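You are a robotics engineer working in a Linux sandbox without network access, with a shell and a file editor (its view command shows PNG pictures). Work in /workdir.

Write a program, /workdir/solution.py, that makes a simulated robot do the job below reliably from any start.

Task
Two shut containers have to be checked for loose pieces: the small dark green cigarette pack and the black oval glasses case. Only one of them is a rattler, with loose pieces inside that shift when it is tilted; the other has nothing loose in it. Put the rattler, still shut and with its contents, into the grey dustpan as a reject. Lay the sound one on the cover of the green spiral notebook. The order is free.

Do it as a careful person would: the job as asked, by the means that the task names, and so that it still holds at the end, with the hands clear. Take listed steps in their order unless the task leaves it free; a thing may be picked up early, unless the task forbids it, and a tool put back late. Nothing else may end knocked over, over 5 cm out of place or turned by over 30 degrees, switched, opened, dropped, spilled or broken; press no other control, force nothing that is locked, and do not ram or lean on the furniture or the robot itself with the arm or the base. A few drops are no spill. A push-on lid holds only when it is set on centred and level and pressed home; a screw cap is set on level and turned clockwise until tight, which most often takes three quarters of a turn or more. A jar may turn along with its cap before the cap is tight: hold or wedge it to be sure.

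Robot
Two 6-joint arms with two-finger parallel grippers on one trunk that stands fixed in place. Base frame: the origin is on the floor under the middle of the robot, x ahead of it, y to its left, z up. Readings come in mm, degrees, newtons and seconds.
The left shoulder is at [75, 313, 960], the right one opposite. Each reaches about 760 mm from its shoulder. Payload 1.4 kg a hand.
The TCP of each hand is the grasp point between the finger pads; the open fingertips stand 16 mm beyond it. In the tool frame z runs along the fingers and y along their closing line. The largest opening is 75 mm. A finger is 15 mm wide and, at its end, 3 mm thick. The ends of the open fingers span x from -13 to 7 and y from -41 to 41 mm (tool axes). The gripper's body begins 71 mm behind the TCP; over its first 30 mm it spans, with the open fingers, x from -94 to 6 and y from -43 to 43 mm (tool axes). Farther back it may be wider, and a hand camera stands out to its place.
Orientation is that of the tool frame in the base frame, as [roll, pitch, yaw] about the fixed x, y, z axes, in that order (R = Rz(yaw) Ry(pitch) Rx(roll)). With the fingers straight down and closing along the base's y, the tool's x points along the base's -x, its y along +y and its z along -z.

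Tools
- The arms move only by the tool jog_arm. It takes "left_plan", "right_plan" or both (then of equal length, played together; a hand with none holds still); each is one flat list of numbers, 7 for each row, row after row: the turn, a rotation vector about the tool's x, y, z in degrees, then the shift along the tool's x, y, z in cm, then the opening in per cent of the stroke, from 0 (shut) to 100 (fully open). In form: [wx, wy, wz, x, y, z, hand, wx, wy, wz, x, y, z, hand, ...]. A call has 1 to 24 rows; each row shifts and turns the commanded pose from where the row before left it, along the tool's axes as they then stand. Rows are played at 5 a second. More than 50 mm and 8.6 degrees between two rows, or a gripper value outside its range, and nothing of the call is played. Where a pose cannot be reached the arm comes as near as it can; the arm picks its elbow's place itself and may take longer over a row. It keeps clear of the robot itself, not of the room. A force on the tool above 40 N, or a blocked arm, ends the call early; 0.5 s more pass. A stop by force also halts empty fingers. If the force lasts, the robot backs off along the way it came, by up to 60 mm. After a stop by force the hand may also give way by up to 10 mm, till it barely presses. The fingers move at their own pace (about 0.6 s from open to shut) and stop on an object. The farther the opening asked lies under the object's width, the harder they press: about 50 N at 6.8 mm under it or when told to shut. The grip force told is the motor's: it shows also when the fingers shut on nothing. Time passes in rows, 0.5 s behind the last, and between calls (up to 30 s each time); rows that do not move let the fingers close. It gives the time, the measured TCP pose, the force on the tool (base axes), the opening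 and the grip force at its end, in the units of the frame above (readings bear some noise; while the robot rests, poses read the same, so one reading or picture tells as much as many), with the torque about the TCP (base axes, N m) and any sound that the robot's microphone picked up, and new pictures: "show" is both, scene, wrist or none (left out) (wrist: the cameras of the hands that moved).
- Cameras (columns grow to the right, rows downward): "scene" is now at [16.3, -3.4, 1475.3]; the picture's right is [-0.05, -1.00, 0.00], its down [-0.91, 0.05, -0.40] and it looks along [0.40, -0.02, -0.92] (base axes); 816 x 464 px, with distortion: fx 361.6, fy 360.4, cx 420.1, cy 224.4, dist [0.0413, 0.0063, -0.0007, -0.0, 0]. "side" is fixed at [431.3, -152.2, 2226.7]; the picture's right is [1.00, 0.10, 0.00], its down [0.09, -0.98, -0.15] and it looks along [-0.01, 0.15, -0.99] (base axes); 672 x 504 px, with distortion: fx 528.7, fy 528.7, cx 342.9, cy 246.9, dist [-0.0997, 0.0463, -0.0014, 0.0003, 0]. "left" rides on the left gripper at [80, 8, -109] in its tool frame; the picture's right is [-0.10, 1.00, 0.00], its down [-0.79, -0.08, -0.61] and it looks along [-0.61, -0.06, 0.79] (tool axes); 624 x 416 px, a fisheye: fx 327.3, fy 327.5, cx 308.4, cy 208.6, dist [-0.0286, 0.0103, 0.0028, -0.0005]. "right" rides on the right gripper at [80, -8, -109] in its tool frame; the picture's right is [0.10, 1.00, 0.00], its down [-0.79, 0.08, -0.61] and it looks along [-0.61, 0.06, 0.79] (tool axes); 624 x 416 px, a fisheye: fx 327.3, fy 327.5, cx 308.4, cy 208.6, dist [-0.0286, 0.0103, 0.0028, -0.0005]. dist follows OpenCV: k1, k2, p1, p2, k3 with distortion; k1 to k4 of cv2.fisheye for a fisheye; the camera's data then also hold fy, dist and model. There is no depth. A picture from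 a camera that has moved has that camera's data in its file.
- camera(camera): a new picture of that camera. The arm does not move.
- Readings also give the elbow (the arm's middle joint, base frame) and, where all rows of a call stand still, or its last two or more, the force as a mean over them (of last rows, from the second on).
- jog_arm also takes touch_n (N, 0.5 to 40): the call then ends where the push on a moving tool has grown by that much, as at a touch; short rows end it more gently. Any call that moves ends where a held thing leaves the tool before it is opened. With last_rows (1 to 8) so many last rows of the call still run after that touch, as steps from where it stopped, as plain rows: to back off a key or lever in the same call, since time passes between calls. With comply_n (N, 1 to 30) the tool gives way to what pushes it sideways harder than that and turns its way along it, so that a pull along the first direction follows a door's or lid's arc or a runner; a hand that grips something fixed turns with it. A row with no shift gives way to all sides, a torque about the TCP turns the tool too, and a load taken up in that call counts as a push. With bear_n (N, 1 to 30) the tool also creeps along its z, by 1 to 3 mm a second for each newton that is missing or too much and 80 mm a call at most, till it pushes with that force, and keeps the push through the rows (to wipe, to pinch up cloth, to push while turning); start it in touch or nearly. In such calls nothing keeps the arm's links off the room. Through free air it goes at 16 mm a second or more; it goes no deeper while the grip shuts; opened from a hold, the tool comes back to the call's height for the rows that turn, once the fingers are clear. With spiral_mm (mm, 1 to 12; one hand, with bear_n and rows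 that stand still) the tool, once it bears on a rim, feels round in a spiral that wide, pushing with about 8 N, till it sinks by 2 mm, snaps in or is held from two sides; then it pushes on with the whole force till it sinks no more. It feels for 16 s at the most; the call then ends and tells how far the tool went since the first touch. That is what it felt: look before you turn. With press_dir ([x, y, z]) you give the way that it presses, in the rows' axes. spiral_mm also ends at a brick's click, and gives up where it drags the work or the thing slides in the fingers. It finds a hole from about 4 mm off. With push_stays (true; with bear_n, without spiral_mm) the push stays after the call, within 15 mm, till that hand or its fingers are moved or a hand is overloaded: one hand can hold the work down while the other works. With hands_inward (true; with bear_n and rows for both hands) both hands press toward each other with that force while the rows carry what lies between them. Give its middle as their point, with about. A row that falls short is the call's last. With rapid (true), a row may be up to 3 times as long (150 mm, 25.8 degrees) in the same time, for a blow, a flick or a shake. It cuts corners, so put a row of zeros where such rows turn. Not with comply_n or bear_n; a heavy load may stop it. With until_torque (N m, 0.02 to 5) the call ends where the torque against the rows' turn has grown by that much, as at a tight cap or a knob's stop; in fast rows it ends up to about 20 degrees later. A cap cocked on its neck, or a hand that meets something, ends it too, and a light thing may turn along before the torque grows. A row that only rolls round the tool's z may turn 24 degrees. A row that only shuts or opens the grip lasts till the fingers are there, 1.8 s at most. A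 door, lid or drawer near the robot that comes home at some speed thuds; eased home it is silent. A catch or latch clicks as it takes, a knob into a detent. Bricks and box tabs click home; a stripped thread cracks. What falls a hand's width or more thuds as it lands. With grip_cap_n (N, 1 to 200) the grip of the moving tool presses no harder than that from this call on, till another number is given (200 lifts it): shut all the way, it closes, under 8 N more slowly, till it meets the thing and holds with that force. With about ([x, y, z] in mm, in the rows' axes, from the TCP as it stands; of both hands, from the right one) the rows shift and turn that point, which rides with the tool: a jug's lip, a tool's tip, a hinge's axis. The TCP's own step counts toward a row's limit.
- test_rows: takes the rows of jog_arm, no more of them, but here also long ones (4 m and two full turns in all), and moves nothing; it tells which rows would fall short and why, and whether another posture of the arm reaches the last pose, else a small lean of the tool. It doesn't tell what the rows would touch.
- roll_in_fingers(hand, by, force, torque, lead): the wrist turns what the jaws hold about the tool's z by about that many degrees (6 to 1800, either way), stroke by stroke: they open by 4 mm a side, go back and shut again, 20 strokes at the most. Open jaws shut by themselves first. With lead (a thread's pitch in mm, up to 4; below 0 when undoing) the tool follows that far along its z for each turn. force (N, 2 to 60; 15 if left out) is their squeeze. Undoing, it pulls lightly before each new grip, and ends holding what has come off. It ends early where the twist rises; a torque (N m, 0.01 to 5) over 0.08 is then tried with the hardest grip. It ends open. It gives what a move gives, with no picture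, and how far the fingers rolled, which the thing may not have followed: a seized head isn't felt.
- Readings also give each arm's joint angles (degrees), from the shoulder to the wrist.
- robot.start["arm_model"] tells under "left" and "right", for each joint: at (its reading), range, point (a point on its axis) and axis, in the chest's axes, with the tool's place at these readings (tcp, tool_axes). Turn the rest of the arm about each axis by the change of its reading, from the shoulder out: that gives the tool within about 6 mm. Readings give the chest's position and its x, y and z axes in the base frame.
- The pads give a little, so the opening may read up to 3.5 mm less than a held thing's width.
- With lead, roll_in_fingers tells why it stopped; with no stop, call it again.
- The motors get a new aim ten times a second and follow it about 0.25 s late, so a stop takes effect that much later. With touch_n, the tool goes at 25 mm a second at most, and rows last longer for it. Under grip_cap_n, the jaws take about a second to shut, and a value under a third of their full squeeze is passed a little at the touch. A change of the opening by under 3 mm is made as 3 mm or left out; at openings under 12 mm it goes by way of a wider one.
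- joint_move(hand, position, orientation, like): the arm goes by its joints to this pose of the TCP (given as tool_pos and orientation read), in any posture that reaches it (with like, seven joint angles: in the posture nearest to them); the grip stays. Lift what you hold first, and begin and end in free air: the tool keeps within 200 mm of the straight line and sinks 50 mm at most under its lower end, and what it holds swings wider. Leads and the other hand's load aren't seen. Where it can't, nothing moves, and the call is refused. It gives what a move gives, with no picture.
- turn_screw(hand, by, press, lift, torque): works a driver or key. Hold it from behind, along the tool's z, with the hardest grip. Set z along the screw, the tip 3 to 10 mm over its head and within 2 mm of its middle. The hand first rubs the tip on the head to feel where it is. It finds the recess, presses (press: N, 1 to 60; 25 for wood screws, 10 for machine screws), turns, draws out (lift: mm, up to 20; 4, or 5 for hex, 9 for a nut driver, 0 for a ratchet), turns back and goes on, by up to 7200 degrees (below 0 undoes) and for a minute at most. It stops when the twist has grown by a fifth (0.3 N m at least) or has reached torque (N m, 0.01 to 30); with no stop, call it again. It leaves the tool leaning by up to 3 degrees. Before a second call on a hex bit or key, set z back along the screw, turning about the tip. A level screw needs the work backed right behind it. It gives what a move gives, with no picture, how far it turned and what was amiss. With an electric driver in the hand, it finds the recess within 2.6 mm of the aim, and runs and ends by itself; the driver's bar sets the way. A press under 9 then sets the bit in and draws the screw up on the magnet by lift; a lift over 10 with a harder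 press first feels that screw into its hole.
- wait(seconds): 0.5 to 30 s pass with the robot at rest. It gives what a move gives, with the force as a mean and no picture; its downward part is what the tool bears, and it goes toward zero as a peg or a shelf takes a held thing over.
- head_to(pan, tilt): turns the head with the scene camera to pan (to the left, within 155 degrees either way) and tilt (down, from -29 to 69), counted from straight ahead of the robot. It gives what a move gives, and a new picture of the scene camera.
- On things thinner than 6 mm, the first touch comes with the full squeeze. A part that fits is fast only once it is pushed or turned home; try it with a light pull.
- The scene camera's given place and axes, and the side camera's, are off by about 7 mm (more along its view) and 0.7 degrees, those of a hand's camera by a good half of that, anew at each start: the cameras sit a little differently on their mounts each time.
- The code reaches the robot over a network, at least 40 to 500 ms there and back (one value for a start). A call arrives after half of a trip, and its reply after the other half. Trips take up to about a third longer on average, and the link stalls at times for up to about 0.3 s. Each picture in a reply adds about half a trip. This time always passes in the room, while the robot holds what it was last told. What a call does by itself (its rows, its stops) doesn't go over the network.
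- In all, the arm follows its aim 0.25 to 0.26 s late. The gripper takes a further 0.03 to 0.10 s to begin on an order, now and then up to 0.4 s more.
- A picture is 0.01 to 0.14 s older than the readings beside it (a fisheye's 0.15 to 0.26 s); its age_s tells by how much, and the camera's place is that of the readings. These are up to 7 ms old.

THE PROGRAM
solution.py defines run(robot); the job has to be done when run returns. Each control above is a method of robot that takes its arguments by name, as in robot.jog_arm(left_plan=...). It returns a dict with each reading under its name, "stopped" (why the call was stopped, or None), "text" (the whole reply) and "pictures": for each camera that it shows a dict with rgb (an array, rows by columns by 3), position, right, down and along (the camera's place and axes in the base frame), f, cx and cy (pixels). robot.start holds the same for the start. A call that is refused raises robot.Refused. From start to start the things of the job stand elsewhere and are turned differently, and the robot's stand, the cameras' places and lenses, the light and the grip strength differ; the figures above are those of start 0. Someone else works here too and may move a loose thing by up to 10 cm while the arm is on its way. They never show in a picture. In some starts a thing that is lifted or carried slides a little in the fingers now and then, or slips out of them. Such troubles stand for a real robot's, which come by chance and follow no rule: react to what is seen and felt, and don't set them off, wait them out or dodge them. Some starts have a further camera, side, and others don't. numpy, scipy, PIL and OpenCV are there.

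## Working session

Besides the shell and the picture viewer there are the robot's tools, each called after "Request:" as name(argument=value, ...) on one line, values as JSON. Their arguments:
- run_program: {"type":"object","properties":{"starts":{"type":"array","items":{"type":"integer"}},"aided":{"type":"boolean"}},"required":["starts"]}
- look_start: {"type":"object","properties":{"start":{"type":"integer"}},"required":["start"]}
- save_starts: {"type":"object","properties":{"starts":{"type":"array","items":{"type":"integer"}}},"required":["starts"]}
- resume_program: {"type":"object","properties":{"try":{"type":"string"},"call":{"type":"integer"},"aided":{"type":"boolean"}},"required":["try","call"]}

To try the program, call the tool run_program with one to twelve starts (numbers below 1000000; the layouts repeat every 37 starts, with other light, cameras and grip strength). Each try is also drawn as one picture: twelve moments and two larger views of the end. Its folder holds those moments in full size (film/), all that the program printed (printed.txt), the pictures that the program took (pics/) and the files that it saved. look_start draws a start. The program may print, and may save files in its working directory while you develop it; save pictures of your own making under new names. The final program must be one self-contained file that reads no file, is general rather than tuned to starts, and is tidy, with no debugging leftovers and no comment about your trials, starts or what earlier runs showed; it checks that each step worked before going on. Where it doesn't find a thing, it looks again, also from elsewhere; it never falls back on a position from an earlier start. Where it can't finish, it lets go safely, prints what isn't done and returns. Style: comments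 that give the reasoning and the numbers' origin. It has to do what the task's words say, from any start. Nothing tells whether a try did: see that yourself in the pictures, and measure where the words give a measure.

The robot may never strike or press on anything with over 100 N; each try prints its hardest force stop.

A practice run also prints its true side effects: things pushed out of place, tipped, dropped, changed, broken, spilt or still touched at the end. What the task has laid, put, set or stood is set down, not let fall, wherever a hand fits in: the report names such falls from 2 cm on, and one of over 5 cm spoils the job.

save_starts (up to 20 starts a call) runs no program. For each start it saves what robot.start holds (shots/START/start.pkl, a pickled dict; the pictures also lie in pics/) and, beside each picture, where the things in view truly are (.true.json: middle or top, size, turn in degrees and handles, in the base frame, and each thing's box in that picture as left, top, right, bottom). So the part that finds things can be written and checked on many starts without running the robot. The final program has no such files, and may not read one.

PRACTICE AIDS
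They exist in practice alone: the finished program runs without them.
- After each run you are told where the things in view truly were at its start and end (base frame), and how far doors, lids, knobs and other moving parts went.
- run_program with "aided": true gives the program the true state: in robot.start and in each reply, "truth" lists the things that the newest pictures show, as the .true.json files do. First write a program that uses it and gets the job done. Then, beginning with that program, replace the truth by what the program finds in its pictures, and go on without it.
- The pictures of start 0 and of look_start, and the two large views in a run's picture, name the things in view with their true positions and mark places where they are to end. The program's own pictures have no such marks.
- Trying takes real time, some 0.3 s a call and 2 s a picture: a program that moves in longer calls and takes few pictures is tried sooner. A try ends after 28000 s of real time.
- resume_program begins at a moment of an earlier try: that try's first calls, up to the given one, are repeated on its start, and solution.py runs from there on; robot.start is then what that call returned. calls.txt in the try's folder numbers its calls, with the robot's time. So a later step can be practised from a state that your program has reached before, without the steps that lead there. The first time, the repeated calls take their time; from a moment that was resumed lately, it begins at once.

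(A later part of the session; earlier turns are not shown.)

```bash
cd /workdir && sed -n 860,1220p solution.py
```

```text
    It may end some 20 mm from where it was aimed, so costs rise steeply with less than 50 mm to spare.
    """
    x0, x1, half_width, height = goal.kind.bed
    found = []
    for yaw in goal.yaw + rad(np.arange(0, 360, 15)):
        outline = footprint(Thing(kind, np.zeros(3), yaw))
        for x in np.arange(-45, 46, 15) + (x0 + x1) / 2:
            for y in np.linspace(-0.7, 0.7, 11) * half_width:
                berth = Thing(kind, apply(goal.frame, [x, y, height]), yaw)
                room = margin(outline + berth.place, goal)
                if room > (-8 if goal.kind is NOTEBOOK else 0):     # an end may overhang the cover, but not a wall
                    found.append((max(1 - room / 50, 0) ** 2 * 12 + np.hypot(x - (x0 + x1) / 2, y) / 60, berth))
    return sorted(found, key=lambda entry: entry[0])


def best_berth(arm, grip, berths, things):
    """The cheapest of these berths for a thing held with this grip: (cost, berth)."""
    best = np.inf, None
    for cost, berth in berths:
        if cost >= best[0]:
            break
        cost += strain(arm, berth, grip, things)
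        if cost < best[0]:
            best = cost, berth
    return best


def bare_berths(view, ground, lifted, things):
    """Places on the bare desk for a container, each with the room that is left around it: a list for each turn.

    The floor is as grey as the desk, so only the area about `ground` counts, where things have lain.
    """
    cell = 5.0
    plan = Plan(view, MIDDLE, 460, cell)
    log, usable = view.sample(view.log, plan.pixels)
    light = view.sample(view.paint, plan.pixels)[0][..., LIGHT]

    def covered(thing, rim):
        local = (plan.places - thing.place) @ turn(2, thing.yaw)
        return (np.abs(local[..., :2]) < np.array(thing.kind.size[:2]) / 2 + rim).all(axis=2)

    # Edges of things are steeper than 4 % a cell; the arms' soft shadows are not.
    steep = np.hypot(*np.gradient(cv2.GaussianBlur(log, (0, 0), 0.8), axis=(0, 1))).max(axis=2) > 0.04
    bare = usable & (light > 0.5) & ~steep | covered(lifted, 25)        # the rim takes in its shadow and what it hides
    for thing in things:        # the dustpan's floor looks like the desk, too
        bare &= ~covered(thing, 0)
    room = cell * cv2.distanceTransform(np.uint8(bare), cv2.DIST_L2, 5)
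    hull = cv2.convexHull(np.array(ground, np.float32)[:, :2].copy())
    inner = np.s_[20:-20:3, 20:-20:3]       # every 15 mm, and more than half a case inside the plan's border
    spots = np.array([place for place, radius in zip(plan.places[inner].reshape(-1, 3), room[inner].flat)
                      if cv2.pointPolygonTest(hull, (float(place[0]), float(place[1])), True) > -0.8 * radius])
    found = []
    for yaw in rad(np.arange(0, 180, 15)):
        outline = footprint(Thing(lifted.kind, np.zeros(3), yaw))
        cells = np.round((spots.reshape(-1, 1, 3) + outline - plan.places[0, 0]) / cell).astype(int)
        rooms = room[cells[..., 0], cells[..., 1]].min(axis=1)
        found.append([(least, Thing(lifted.kind, spot, yaw)) for spot, least in zip(spots, rooms) if least >= cell])
    return found


def relay_berths(giver, taker, kind, choices, berths, things):
    """Of these places on the desk, those from which the taker can go on to one of the berths.

    To save time, only the 16 best grips and 9 of the best places for each turn are tried.
    """
    onward = [(cost + best_berth(taker, grip, berths, things)[0], grip) for cost, grip in grips(kind)]
    onward = sorted([(cost, grip) for cost, grip in onward if cost < np.inf], key=lambda entry: entry[0])[:16]

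    def cramped(room):      # the open fingers stand out by up to 20 mm
        return max(1 - room / 30, 0) ** 2 * 10

    def far(place):         # a hand leans out easily from 380 to 520 mm
        return sum(max(abs(apart(place, arm.root) - 450) - 70, 0) for arm in (taker, giver)) / 40

    found = []
    for alike in choices:
        for room, berth in sorted(alike, key=lambda entry: cramped(entry[0]) + far(entry[1].place))[:18:2]:
            if gap(footprint(berth), things) > 8:
                cost = cramped(room) + min((cost + strain(taker, berth, grip, things) for cost, grip in onward),
                                           default=np.inf)
                found += [(cost, berth), (cost, replace(berth, yaw=berth.yaw + np.pi))]
    return found


def pushing_pose(arm, tip, roll, tilt):
    """The steepest pose in which the shut fingers, coming from the arm's root, reach this place.

    Rolled on its side the hand can lean by 67 degrees before its body is as low as its tips. The
    fingers stand 44 mm off the wrist's axis, so turning them back toward it by 7 degrees adds reach.
    """
    for lean in rad(np.arange(25, 68, 2)):
        axes = tilt.T @ facing(bearing(tip - arm.root) - np.sign(roll) * rad(7), lean, roll)
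        tool = pose(tip - axes @ TIP, axes)
        if arm.slack(tool) > (rad(10) if lean < rad(60) else 0):
            return tool
    return None


def strokes(thing, root, reach):
    """Ways to move a container with the shut fingers: (worth, where the tips go down, direction, length).

    Flat on its top the fingers only slide. But with their tips past an edge that faces away from the
    robot they rest on that edge, and it follows them. One that points at the robot may have no such
    edge within reach; it is first turned about 35 degrees askew.
    """
    out = (thing.place - root) * [1, 1, 0] / apart(thing.place, root)
    across = np.cross(UP, out)
    x, y, z = thing.kind.size
    corners = apply(thing.frame, rectangle(-x / 2, x / 2, y / 2, z - HOOK))
    half_span = ((corners - thing.place) @ across).max()
    whole_way = np.clip(apart(thing.place, root) - 490, 50, thing.kind.stroke)     # grips are easy within 500 mm
    askew = np.degrees(np.arccos(abs(thing.frame[:3, 0] @ out)))
    for side in zip(corners, corners[1:]):
        normal = np.cross(side[1] - side[0], UP) / apart(*side)
        away, hand = normal @ out, np.copysign(1, normal @ across)
        if away > np.cos(rad(68)):
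            # The fingers slide along the edge if they are drawn more than about 40 degrees off its normal.
            way = turn(2, hand * max(np.arccos(min(away, 1)) - rad(35), 0)) @ -out
            for point in np.linspace(*side, 13):
                # The tips should be 13 mm outside the edge: their half width and the arm's error.
                past = min(13 / away, 25, reach - apart(point, root))
                aside = abs((point - thing.place) @ across)
                sureness = np.clip((half_span - aside + 3) / 15, 0, 1) / (1 + np.exp((4 - past * away) / 3))
                # Tips that may ride over the top must stop short of the near edge, or they flip it.
                length = whole_way if past * away > 8 else (past * away + 32) / away
                if length > 15:
                    yield sureness * (1 + away) / 2 * (1 - aside / 200), point + past * out, way, min(length, whole_way)
        elif askew < 22 and -0.6 < away < 0.2:
            # A push next to a side's near corner turns it by about a degree a mm, and follows that corner in.
            near, far = sorted(side, key=lambda corner: apart(corner, root))
            way = turn(2, -hand * rad(25)) @ -normal
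            yield 0.3 if away < 0 else 0.2, near + 16 * (far - near) / apart(*side) - 14 * way, way, 55 - askew


def best_stroke(arm, thing, things, tilt, chance):
    """The tool's poses along the best stroke that keeps the hand and a container off the other things.

    Chance has a part in the choice, so that a stroke which did nothing is not simply repeated.
    """
    inward, things = arm.inward(thing.place), obstacles(thing, things)
    foot = thing.place + apart(thing.place, arm.root) * inward + (thing.kind.size[2] - HOOK) * UP     # under the root
    reach = next((reach for reach in range(790, 500, -2) if all(
        pushing_pose(arm, foot - reach * inward, roll, tilt) is not None for roll in (np.pi / 2, -np.pi / 2))), 500)
    choices = [(worth * part * np.cos(bend) ** 4, start, turn(2, bend) @ way * length * part)
               for worth, start, way, length in strokes(thing, arm.root, reach - 1)
               for worth in [worth * chance.uniform(0.75, 1)] for part in (1, 0.7, 0.4) for bend in rad([0, 20, -20])]
    for _, start, step in sorted(choices, key=lambda choice: -choice[0]):
        if min(gap(footprint(thing) + step * part, things) for part in (0.5, 1)) < 8:
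            continue
        # The fingers push with their straight edge, which is on the camera's side, if there is room for it.
        roll = np.copysign(np.pi / 2, np.cross(step, inward)[2])
        for roll in (roll, -roll):
            path = [pushing_pose(arm, point, roll, tilt) for point in np.linspace(start, start + step, 3)]
            if all(tool is not None and gap(apply(tool, hand_points(0)), things) > 8 for tool in path):
                return path
    return None


def tilted(arm, spot, heading, angle):
    """The tool's pose with its load tilted lengthwise above a spot, as low as both stay clear."""
    axes = turn(2, heading) @ arm.grip[:3, :3] @ turn(1, angle)
    points = np.vstack([hand_points(arm.load.size[1]), apply(np.linalg.inv(arm.grip), arm.load.hull)])
    return pose([*spot[:2], DESK + CARRY + 5 - (points @ axes[2]).min()], axes)


def tilting_poses(arm, spot):
    """Poses near a spot with the load level, tilted one way and tilted the other.

    The wrist can't tilt both ways in one place, so each pose has a place and a heading of its own.
    """
    steps = [np.array([x, y, 0]) for x in range(-150, 151, 50) for y in range(-150, 151, 50)]
    choices = []
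    for angle in (0, TILT, -TILT):
        above = [tilted(arm, spot, heading, angle) for heading in rad(np.arange(0, 360, 15))]
        poses = [(np.linalg.norm(step) / 100, shifted(tool, step)) for tool in above for step in steps]
        spare = rad(3 if angle else 10)         # the level pose is neared from the side
        choices.append([(cost, arm.angles(tool), tool) for cost, tool in poses if arm.slack(tool) > spare])
    if not all(choices):
        raise Trouble(f'the {arm.side} arm has no room to tilt the {arm.load.name}')
    costs, angles = ([np.array([choice[k] for choice in some]) for some in choices] for k in (0, 1))
    # Each tilted pose should be near the level one in its joints, and that near the present pose.
    ways = [costs[k] + np.linalg.norm(angles[0][:, None] - angles[k], axis=2) for k in (1, 2)]
    from_here = np.linalg.norm(angles[0] - arm.angles(arm.aim), axis=1)
    level = np.argmin(costs[0] + sum(way.min(axis=1) for way in ways) + from_here / 4)
    return choices[0][level][2], choices[1][ways[0][level].argmin()][2], choices[2][ways[1][level].argmin()][2]


# ---------------------------------------------------------------------------------- handling

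SHIFT = 0.12        # N m; a change of torque that stands out from the joints' friction, which makes up to 0.09
LOOSE = 10.0        # a load that has slid this far toward the fingertips has used up half of its hold


def look_at(arm, thing, postures=(), again=False):
    """Find a thing in the picture that came with the arm's last move, as it is given or in another posture.

    One that this hand has just seen needs less proof: from lower down, the glossy pack may mirror
    the window. Returns the thing, the hand's true tilt and, for the case, the side of its strap.
    """
    view, pivot = arm.view(), arm.tool[:3, 3]
    sighting = or_upset(find_from_hand(view, thing, pivot), postures,
                        lambda posture: find_from_hand(view, replace(thing, kind=posture), pivot), thing)
    if rank(sighting, thing) < (0.35 if again else 0.5):
        raise Trouble(f'the {arm.side} hand does not see the {thing.kind.name} where it was')
    found = sighting.thing
    if abs(wrap(found.yaw - thing.yaw)) > np.pi / 2:        # keep the same end in front
        found = replace(found, yaw=found.yaw + np.pi)
    return found, sighting.tilt, strap_side(view, as_shown(found, sighting.tilt, pivot)) if found.kind is CASE else 0


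def pull_in(arm, thing, things, postures, chance):
    """Draw a container toward the robot with one stroke of the shut fingers."""
    # Look from above where the stroke would begin. The arm rests first, as a picture is older than the readings.
    path = best_stroke(arm, thing, things, np.eye(3), chance) or [
        pose(thing.place + 40 * arm.inward(thing.place), facing(bearing(thing.place - arm.root), rad(60), np.pi / 2))]
    arm.opening = 0
    arm.swing(shifted(path[0], 80 * UP), rest=3, show=True)
    found, tilt, _ = look_at(arm, thing, postures)
    if moved(found, thing, 50, 25):     # more than the errors of head and hand
        raise Trouble(f'the {thing.kind.name} has been moved')
    arm.learn_offset(found.place - thing.place)
    thing, things = found, [replace(other, place=other.place + found.place - thing.place) for other in things]
    path = best_stroke(arm, thing, things, tilt, chance)
    if path is None:
        raise Trouble(f'there is no room to draw the {thing.kind.name} in')
    # The hand may have to roll over first, which takes its camera underneath.
    arm.swing(shifted(path[0], 80 * UP), shifted(path[0], 38 * UP), rest=2, show=True)
    found = look_at(arm, thing, again=True)[0]
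    if moved(found, thing, 15, 12):
        raise Trouble(f'the {thing.kind.name} has been moved')
    path = [shifted(tool, found.place - thing.place) for tool in path]
    # Behind it the fingers come to rest on its far edge; the soft arm then presses with about 5 N.
    arm.move(path[0], pace=10)
    lag = np.clip(path[0][2, 3] - arm.tool[2, 3], -8, 8) + arm.aim[2, 3] - path[0][2, 3]
    for tool in path[1:]:
        arm.line(arm.within_reach(shifted(tool, lag * UP)), pace=10)
    arm.rise(CARRY + 40)


def close_in(arm, thing, grip, postures):
    """Bring the open fingers down around a container, looking on the way.

    Returns the container as it was last seen, at the height that the fingertips felt.
    """
    kind, tilt, strap = thing.kind, np.eye(3), 0

    def backed(distance):
        """That pose, drawn back along the fingers. Case and strap together are centred 5 mm off its axis."""
        tool = thing.frame @ shifted(grip, [0, 5 * np.sign(strap), 0])
        # The hand's tilt is made up for, unless that takes the last of the arm's reach.
        tool = max(pose(tool[:3, 3], tilt.T @ tool[:3, :3]), tool,
                   key=lambda tool: min(arm.slack(shifted(tool, 30 * UP)), rad(10)))
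        return shifted(tool, -distance * tool[:3, 2])

    def off(distance):
        """How far the hand is from there: across the thing, and in height."""
        error = arm.tool[:3, 3] - backed(distance)[:3, 3]
        return abs(error @ thing.frame[:3, 1]), error[2]

    arm.opening = 75
    arm.swing(lookout(backed(0)), show=True)
    found, tilt, strap = look_at(arm, thing, postures)
    if moved(found, thing, 60, 25):     # more than the errors of head and hand
        raise Trouble(f'the {kind.name} has been moved')
    arm.learn_offset(found.place - thing.place)
    thing = found
    if thing.kind.size != kind.size:        # it is to be tipped over, so the fingers stay near its top
        grip = pose(thing.kind.size[2] * UP, grip[:3, :3])
    if arm.slack(backed(0)) < -rad(3):
        raise Trouble(f'the {kind.name} is harder to reach than it seemed')
    # Someone may move it until the last moment, so look twice more; 28 mm back the tips are just above it.
    for distance in (60, 28):
        arm.move(backed(distance), rest=1, show=True)
        found, tilt, side = look_at(arm, thing, again=True)
        if moved(found, thing, 18, 12):
            raise Trouble(f'the {kind.name} has been moved')
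        thing, strap = found, strap + side
    for _ in range(3):          # the less room the fingers have, the better they are centred
        if off(28)[0] > (1.8 if kind is CASE else 4.5):
            arm.move(backed(28))
    # The camera tells heights only within 12 mm. So the tips are sent 7 mm too deep, where the soft arm
    # lays them on the desk with a few newtons, and the push is then taken back.
    lag = np.clip(arm.aim[2, 3] - arm.tool[2, 3], -8, 2)
    arm.move(shifted(backed(0), -7 * UP), pace=8)
    if off(0)[1] > 13:
        raise Trouble(f'the fingers did not get down beside the {kind.name}')
    arm.rise(arm.tool[2, 3] + lag + 5.5 - arm.aim[2, 3])        # within the friction, so the tips stay down
    return replace(thing, place=thing.place + (off(0)[1] + 2) * UP)


def pick_up(arm, thing, grip, postures):
    """Grip a container and lift it. One that has fallen onto its side or end is only laid flat."""
    kind, entry = thing.kind, way_in(thing.kind, grip)
    thing = close_in(arm, thing, entry, postures)
    if thing.kind.size != kind.size:
        # A finger meets it within 30 mm. Its pad sticks, so it has to go up as well to take the thing over its edge.
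        across = np.copysign(30, thing.frame[:3, 1] @ (MIDDLE - thing.place)) * thing.frame[:3, 1]
        for up in (7, 15):
            arm.line(arm.within_reach(shifted(arm.aim, across + up * UP)), pace=8)
        arm.rise(CARRY)
        raise Trouble(f'the {kind.name} had to be laid flat first')
    if entry is not grip:
        def left_to_go():
            return grip[:3, 3] - apply(np.linalg.inv(thing.frame), arm.tool[:3, 3])

        # The tips rise a little as they go, or they might jam on the desk.
        arm.line(arm.within_reach(shifted(arm.aim, left_to_go()[0] * thing.frame[:3, 0] + 2 * UP)), pace=8)
        if abs(left_to_go()[0]) > 20:
            raise Trouble(f'the fingers did not glide along the {kind.name}')
        if left_to_go()[2] < -1.5:
            arm.rise(left_to_go()[2] - 2)
    arm.opening = 0
    arm.play([arm.aim] * 3, grip_cap_n=kind.squeeze)
    if not kind.widths[0] < arm.read('width') < kind.widths[1]:
        raise Trouble(f'the fingers did not get a square hold on the {kind.name}')
    arm.load, arm.source = thing.kind, thing
    arm.grip, arm.width = np.linalg.inv(thing.frame) @ arm.tool, arm.read('width')
    arm.rise(CARRY + 15, pace=25)


def looseness(arm):
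    """Find the level load in the last picture and note where it now sits.

    Returns how far it has sunk or rolled, in mm, or by how much the fingers are too near its end.
    """
    view, tool = arm.view(), arm.tool
    frame = tool @ np.linalg.inv(arm.grip)
    guesses = [Thing(arm.load, apply(frame, step), bearing(frame[:3, 0]))
               for step in ([0, 0, 0], [0, 0, -8], [10, 0, -3], [-10, 0, -3])]
    sighting = max((refine(view, guess, tool[:3, 3], (12, 8, 5, 3, 3)) for guess in guesses), key=rank)
    if rank(sighting) > 0.45:
        place = apply(np.linalg.inv(sighting.thing.frame), tool[:3, 3])
        if arm.load is CASE:        # too little shows of its ends to tell a shift along it
            place[0] = arm.grip[0, 3]
        arm.grip = pose(place, arm.grip[:3, :3])
    rolled = 3 * (arm.width - arm.read('width'))        # the case's oval section narrows as it rolls or sinks
    return max(rolled, arm.grip[2, 3] - DEPTH, abs(arm.grip[0, 3]) - arm.load.size[0] / 2 + 22)


class Check:
    """What tilting has shown of one container; it is kept over several grips.

    Loose pieces may be heard. They also stay at the end that was down last, which shows in the
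    torque about the fingers' closing line once the container is level again.
    """

    def __init__(self):
        self.shifts = []        # that torque's change, for each time that both ends were down
        self.sounds = 0
        self.breaks = 0         # times that the tilting was broken off for a new grip

    @property
    def signs(self):
        """Above 1 the container rattles. A single sound may come from elsewhere."""
        return max(abs(np.mean(self.shifts or [0])) / SHIFT, self.sounds / 1.5)

    @property
    def done(self):
        """A quiet container needs one round, and one that shows any sign gets five."""
        return len(self.shifts) >= (1 if self.signs < 0.5 else 5)
```

```bash
cd /workdir && sed -n 1220,1551p solution.py
```

```text
        return len(self.shifts) >= (1 if self.signs < 0.5 else 5)

    def tilt(self, arm, spot):
        """Tilt the load to each end in turn, until the check is done or the load needs a new grip."""
        level, *ends = tilting_poses(arm, spot)
        # Friction adds 0.03 N m against each joint's last motion, so they all come to rest from the same side.
        beside = arm.links(arm.angles(level) + rad([3, -5, 4, 4, 4, 4]))[1]
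        arm.swing(level, show=True)
        while not self.done:
            arm.sounds, torques = 0, []
            for end in ends:
                # The picture may err by 8 mm, so each break allows more: the check must come to an end.
                if looseness(arm) > LOOSE + 3 * self.breaks:
                    self.breaks += 1
                    return
                arm.swing(end, beside, level, rest=1, show=True)
                torques.append(np.dot(arm.read('moment'), arm.tool[:3, 1]))
            self.shifts.append(torques[0] - torques[1])
            self.sounds += arm.sounds
        print(f'Tilted the {arm.load.name}:', 'it rattles.' if self.signs > 1 else 'nothing was heard or felt.')


def lower(arm, berth):
    """Lower the load onto a berth until the arm stalls, and ease the push again.

    The force reading is mostly friction, but a touch shows plainly as a hand that sinks by less than
    half of what it is told. A load that has turned in the fingers touches early, with one end; a
    further step lays it flat. Returns how far above the berth's height the load has come to rest.
    """
    target = berth.frame @ arm.grip
    if arm.tool[2, 3] > target[2, 3] + 35:
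        arm.move(shifted(target, 22 * UP))
    heights, lag = [arm.tool[2, 3] - target[2, 3]], arm.aim[:3, 3] - arm.tool[:3, 3]
    while heights[-1] > -35 and len(heights) < 15:
        if len(heights) == 1 or heights[-2] - heights[-1] > 6.5:        # still in free air, so steer
            lag = arm.aim[:3, 3] - arm.tool[:3, 3]
            arm.move(shifted(target, (heights[-1] - 9) * UP))
        else:
            arm.rise(-9)
        heights.append(arm.tool[2, 3] - target[2, 3])
        steps = 2 if heights[-1] < 12 else 3
        if len(heights) > steps and heights[-1 - steps] - heights[-1] < 4.5 * steps:
            # The arm would only begin to rise 8 mm below its command; at 5 mm it hardly presses any more.
            arm.line(arm.within_reach(pose(arm.tool[:3, 3] + lag * [1, 1, 0] + 5 * UP, arm.aim[:3, :3])))
            return heights[-1]
    raise Trouble(f'nothing bears the {berth.kind.name} at its place')


def let_go(arm):
    """Open fully, wait for the fingers and leave straight up."""
    arm.opening, arm.load = 75, None
    arm.play([arm.aim] * 2)
    arm.rise(CARRY + 20)


# --------------------------------------------------------------------------------------- job

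PATIENCE = 10       # bad rounds in a row after which a container is given up


class Job:
    """Each round starts from a fresh look at the desk and does the next thing that is missing."""

    def __init__(self, robot):
        self.robot = robot
        self.arms = Arm(robot, 'left'), Arm(robot, 'right')
        self.things = {}        # as the head last saw them
        self.ground = []        # places where things have lain
        self.overview = None    # the head's last picture with nothing in the way
        self.clutter = None     # its first, with the containers hidden: what still looks like that is neither of them
        self.postures = {}      # other faces on which a container may lie since it was last touched
        self.known_berths = {}  # by container and goal, for as long as the things lie as they do
        self.moves = {CASE: 0, PACK: 0}         # times that each was set down
        self.misses = {CASE: 0, PACK: 0}        # rounds in a row that ended in trouble
        self.checks = {CASE: Check(), PACK: Check()}
        self.laid = {}          # where containers were set down, unless they have been touched since
        self.chance = np.random.default_rng(0)

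    def goal_of(self, kind):
        """Where a container belongs.

        Exactly one of them rattles. Pieces that fit in the pack may be too light to hear or feel, so it
        is the rattler by elimination, unless the case shows signs, and the stronger ones.
        """
        rattler = CASE if self.checks[CASE].signs > max(self.checks[PACK].signs, 1) else PACK
        return DUSTPAN if kind is rattler else NOTEBOOK

    def views(self):
        """Pictures of the desk from ever other sides, each with its shift against the head's places."""
        for pan, tilt in ((5, 55), (30, 48), (-25, 52)):
            yield View(self.robot.head_to(pan=pan, tilt=tilt)['pictures']['scene']), np.zeros(3)
        for arm in self.arms:       # from here a hand's camera sees the desk from x = 300 to 750 past its fingers
            arm.swing(pose([330, 240 * arm.outward, DESK + 280], facing(0, rad(12))), show=True)
            view = arm.view()
            arm.park()
            yield view, arm.offset

    def seek(self, kind, view, offset):
        """The best sighting of a thing in one view: its rank, and the thing in the head's places."""
        # An upset container shows so little of itself that it is looked for only where clutter is ruled out.
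        expected, postures = self.laid.get(kind), self.postures.get(kind, ()) if view is self.overview else ()
        find = partial(find_from_afar, view, middles=TILES + offset)
        sighting = or_upset(find(kind, expected=expected), postures, find, expected)
        thing = Thing(kind, sighting.thing.place - offset, sighting.thing.yaw)
        novel = self.overview.sample(self.overview.novel, self.overview.pixels([[thing.place]]))[0].item()
        return rank(sighting, expected) * (1 if novel or kind.hull is None else 0.75), thing

    def survey(self):
        """Find all four things, with both arms out of the way."""
        for arm in self.arms:
            arm.park()
        ranks, things, eyes = dict.fromkeys((PACK, CASE, NOTEBOOK, DUSTPAN), 0), {}, {}
        for count, (view, offset) in enumerate(self.views()):
            if count == 0:
                self.overview = view
                if self.clutter:
                    view.rule_out(self.clutter)
            for kind in [kind for kind in ranks if ranks[kind] < 0.7]:
                sureness, thing = self.seek(kind, view, offset)
                if sureness > ranks[kind]:
                    ranks[kind], things[kind], eyes[kind] = sureness, thing, view.place
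            # A thing in the clear ranks above 0.8, under glare or on a dark ground about 0.65, and clutter below 0.6.
            if min(ranks.values()) >= (0.7 if count < 2 else 0.6):
                break
        for kind in ranks:
            if ranks[kind] < 0.5:
                raise Trouble(f'the {kind.name} was not found')
        self.things = things
        if not self.clutter:
            self.clutter = self.overview
            for kind in (PACK, CASE):
                self.clutter.hide(apply(things[kind].frame, kind.hull))
        for kind in (PACK, CASE):       # what lies on a goal is higher than the desk, and so nearer to the eye
            thing, eye = things[kind], eyes[kind]
            for goal in (NOTEBOOK, DUSTPAN):
                higher = thing.place + (eye - thing.place) * goal.bed[3] / (eye[2] - DESK)
                if margin([higher], things[goal]) > 0:
                    things[kind] = replace(thing, place=higher)
        self.ground += [thing.place for thing in self.things.values()]
        self.ground += list(apply(self.things[NOTEBOOK].frame, rectangle(-90, 90, 60, 0)))

    def goals_have_moved(self, arm):
        """Look past the working arm at the notebook and the dustpan, and note any new place."""
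        view = View(self.robot.camera(camera='scene')['pictures']['scene'])
        arm.hide_in(view)
        changed = False
        for kind in (NOTEBOOK, DUSTPAN):
            old = self.things[kind]
            there = refine(view, old)
            if there.seen > 0.3 and there.quality > 0.75 and not moved(there.thing, old, 12, 6):
                continue
            new = find_from_afar(view, kind, [old.place], 130)
            if new.seen > 0.3 and new.quality > max(0.7, there.quality) and moved(new.thing, old, 12, 6):
                self.things[kind], changed = new.thing, True
        if changed:
            self.known_berths.clear()
        return changed

    def missing(self):
        """The containers that are not yet checked and set down at their goals.

        A fifth of its length may seem to stick out: the head errs by 10 mm, and an end may lie on the
        dustpan's lip or overhang the cover, which is narrower than the case is long.
        """
        return [kind for kind in (CASE, PACK) if not self.checks[kind].done or kind not in self.laid
                or margin(footprint(self.things[kind]), self.things[self.goal_of(kind)]) < -kind.size[0] / 5]

    def nearest_arm(self, thing):
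        return min(self.arms, key=lambda arm: apart(arm.root, thing.place))

    def seen_by(self, arm, kind):
        """A thing, and the list of the others, in an arm's own readings."""
        things = {key: replace(thing, place=thing.place + arm.offset) for key, thing in self.things.items()}
        return things.pop(kind), list(things.values())

    def berths(self, arm, kind):
        """Where a container may be taken, in this arm's readings.

        That is its goal, or the desk, where the arm that is nearest to the goal takes it with a new
        grip. Each such stop costs more than the one before.
        """
        goal = self.things[self.goal_of(kind)]
        if (kind, goal) not in self.known_berths:       # they take a second to work out, while a load may slide
            giver, taker = self.nearest_arm(self.things[kind]), self.nearest_arm(goal)
            others = [thing for key, thing in self.things.items() if key is not kind]
            direct, choices = berths_on(goal, kind), bare_berths(self.overview, self.ground, self.things[kind], others)
            relays = relay_berths(giver, taker, kind, choices, direct, others)
            relays = [(cost + 2 + 2 * self.moves[kind], berth) for cost, berth in relays]
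            self.known_berths[kind, goal] = sorted(direct + relays, key=lambda entry: entry[0])
        return [(cost, replace(berth, place=berth.place + arm.offset)) for cost, berth in self.known_berths[kind, goal]]

    def plan(self, kind):
        """The arm, grip and berth for a container's next move. After trouble, chance brings in other grips."""
        plans, whim = [], 2 * max(self.misses[kind] - 1, 0)
        for arm in self.arms:
            thing, others = self.seen_by(arm, kind)
            holds = holds_on(arm, thing, others)
            berths = self.berths(arm, kind) if holds else []
            for cost, grip in holds:
                onward, berth = best_berth(arm, grip, berths, others)
                if berth:
                    plans.append((cost + onward + self.chance.uniform(0, whim), arm, grip, berth))
        if not plans:
            raise Trouble(f'no arm can take the {kind.name} to the {self.goal_of(kind).name}')
        return min(plans, key=lambda plan: plan[0])[1:]

    def touch(self, kind):
        """Note that a container is about to be touched, which may upset it. Returns how else it may lie already."""
        self.laid.pop(kind, None)
        postures, self.postures[kind] = self.postures.get(kind, ()), UPSET[kind]
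        return postures

    def bring(self, kind):
        """Pick a container up, check it if that is still to do, and set it down at or nearer to its goal."""
        arm, grip, berth = self.plan(kind)
        before = arm.offset
        pick_up(arm, self.seen_by(arm, kind)[0], grip, self.touch(kind))
        if not self.checks[kind].done:
            # Should it fall, near the berth is well inside the desk's edges, and within 480 mm any grip reaches it.
            spot = 0.3 * arm.source.place + 0.7 * (berth.place + arm.offset - before)
            self.checks[kind].tilt(arm, spot + max(apart(spot, arm.root) - 480, 0) * arm.inward(spot))
        # Someone may move a goal while the arm is on its way, so the head looks from above and again at the last.
        for _ in range(4):
            _, berth = best_berth(arm, arm.grip, self.berths(arm, kind), self.seen_by(arm, kind)[1])
            if berth is None:
                raise Trouble(f'the {kind.name} is not held so that it could be set down at its goal')
            arm.swing(shifted(berth.frame @ arm.grip, CARRY * UP), show=True)
            looseness(arm)
            if self.goals_have_moved(arm):
                continue
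            arm.move(shifted(berth.frame @ arm.grip, 22 * UP))
            if not self.goals_have_moved(arm):
                break
            arm.rise(CARRY - 10)
        else:
            raise Trouble(f'the goal of the {kind.name} does not stay in one place')
        if lower(arm, berth) > 22:      # the arm's own error in height is 12 mm at most
            raise Trouble(f'something is under the {kind.name}')
        let_go(arm)
        self.laid[kind] = replace(berth, place=(berth.place - arm.offset) * [1, 1, 0] + DESK * UP)
        self.postures[kind] = () if arm.source.kind is kind else UPSET[kind]
        self.moves[kind] += 1

    def too_far(self, kind):
        """Whether a container lies beyond a good grip's reach.

        The case is drawn in only for want of a fair grip, as it may be on the notebook. If drawing in
        fails time and again, any grip is tried in between.
        """
        arm = self.nearest_arm(self.things[kind])
        thing, others = self.seen_by(arm, kind)
        good = np.inf if self.misses[kind] % 3 == 2 else 3.5 if kind is PACK else 12
        return apart(thing.place, arm.root) > 540 and not any(cost < good for cost, _ in holds_on(arm, thing, others))

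    def next_up(self):
        """The container to work on, if any. After 7 bad rounds in a row the other gets its turn.

        The case goes first, as its check settles where the pack belongs. But a far pack is drawn in
        before that: the low hand needs the room that the case would take up on the notebook.
        """
        order = (PACK, CASE) if self.too_far(PACK) else (CASE, PACK)
        left = [kind for kind in order if kind in self.missing() and self.misses[kind] < PATIENCE]
        return min(left, key=lambda kind: self.misses[kind] >= 7, default=None)

    def advance(self, kind):
        """Take a container one step nearer to its goal."""
        if self.too_far(kind):
            arm = self.nearest_arm(self.things[kind])
            pull_in(arm, *self.seen_by(arm, kind), self.touch(kind), self.chance)
        else:
            self.bring(kind)

    def recover(self):
        """Leave both hands empty and above everything. A load goes back to where it came from."""
        for arm in self.arms:
            for attempt in range(4):
                try:
                    if arm.load:
                        if attempt < 2:
                            arm.rise(max(DESK + CARRY + 30 - arm.tool[2, 3], 0))
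                            arm.swing(shifted(arm.source.frame @ arm.grip, CARRY * UP))
                        else:       # the way back is barred, so it goes down where it is
                            frame = arm.tool @ np.linalg.inv(arm.grip)
                            arm.source = Thing(arm.load, np.array([*frame[:2, 3], DESK]), bearing(frame[:3, 0]))
                        lower(arm, arm.source)
                        let_go(arm)
                    if arm.tool[2, 3] < DESK + CARRY + 20:
                        if arm.opening == 0 and arm.read('width') > 3:      # something is between the fingers
                            arm.opening = min(arm.read('width') + 10, 75)
                            arm.play([arm.aim] * 2)
                        arm.rise(DESK + CARRY + 45 - arm.tool[2, 3])
                    break
                except Trouble as trouble:
                    print(f'While clearing the {arm.side} hand: {trouble}.')

    def work(self):
        """Go on until nothing more can be done; 40 rounds are five times what a job without trouble may take."""
        for rounds_left in range(40, -1, -1):
            kind = None
            try:
                self.survey()
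                kind = self.next_up()
                if not kind or not rounds_left:
                    return
                self.advance(kind)
                self.misses[kind] = 0
            except Trouble as trouble:
                print(f'Looking again: {trouble}.')
                self.recover()
                for concerned in [kind] if kind else [CASE, PACK]:
                    self.misses[concerned] += 1
                if min(self.misses.values()) >= PATIENCE:
                    return

    def report(self):
        """Print what the last look has shown to be done, and what is not."""
        if all(check.done and check.signs <= 1 for check in self.checks.values()):
            print(f'No rattle was heard or felt in either; the {PACK.name} is the reject by elimination.')
        for kind, check in self.checks.items():
            goal = 'in the dustpan' if self.goal_of(kind) is DUSTPAN else 'on the notebook'
            if not check.done:
                print(f'Not done: the {kind.name} has not been checked and sorted.')
            elif kind in self.missing():
                print(f'Not done: the {kind.name} has not been set down {goal}.')
            else:
                print(f'Done: the {kind.name} lies {goal}.')


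def run(robot):
    job = Job(robot)
    job.work()
    job.report()
```

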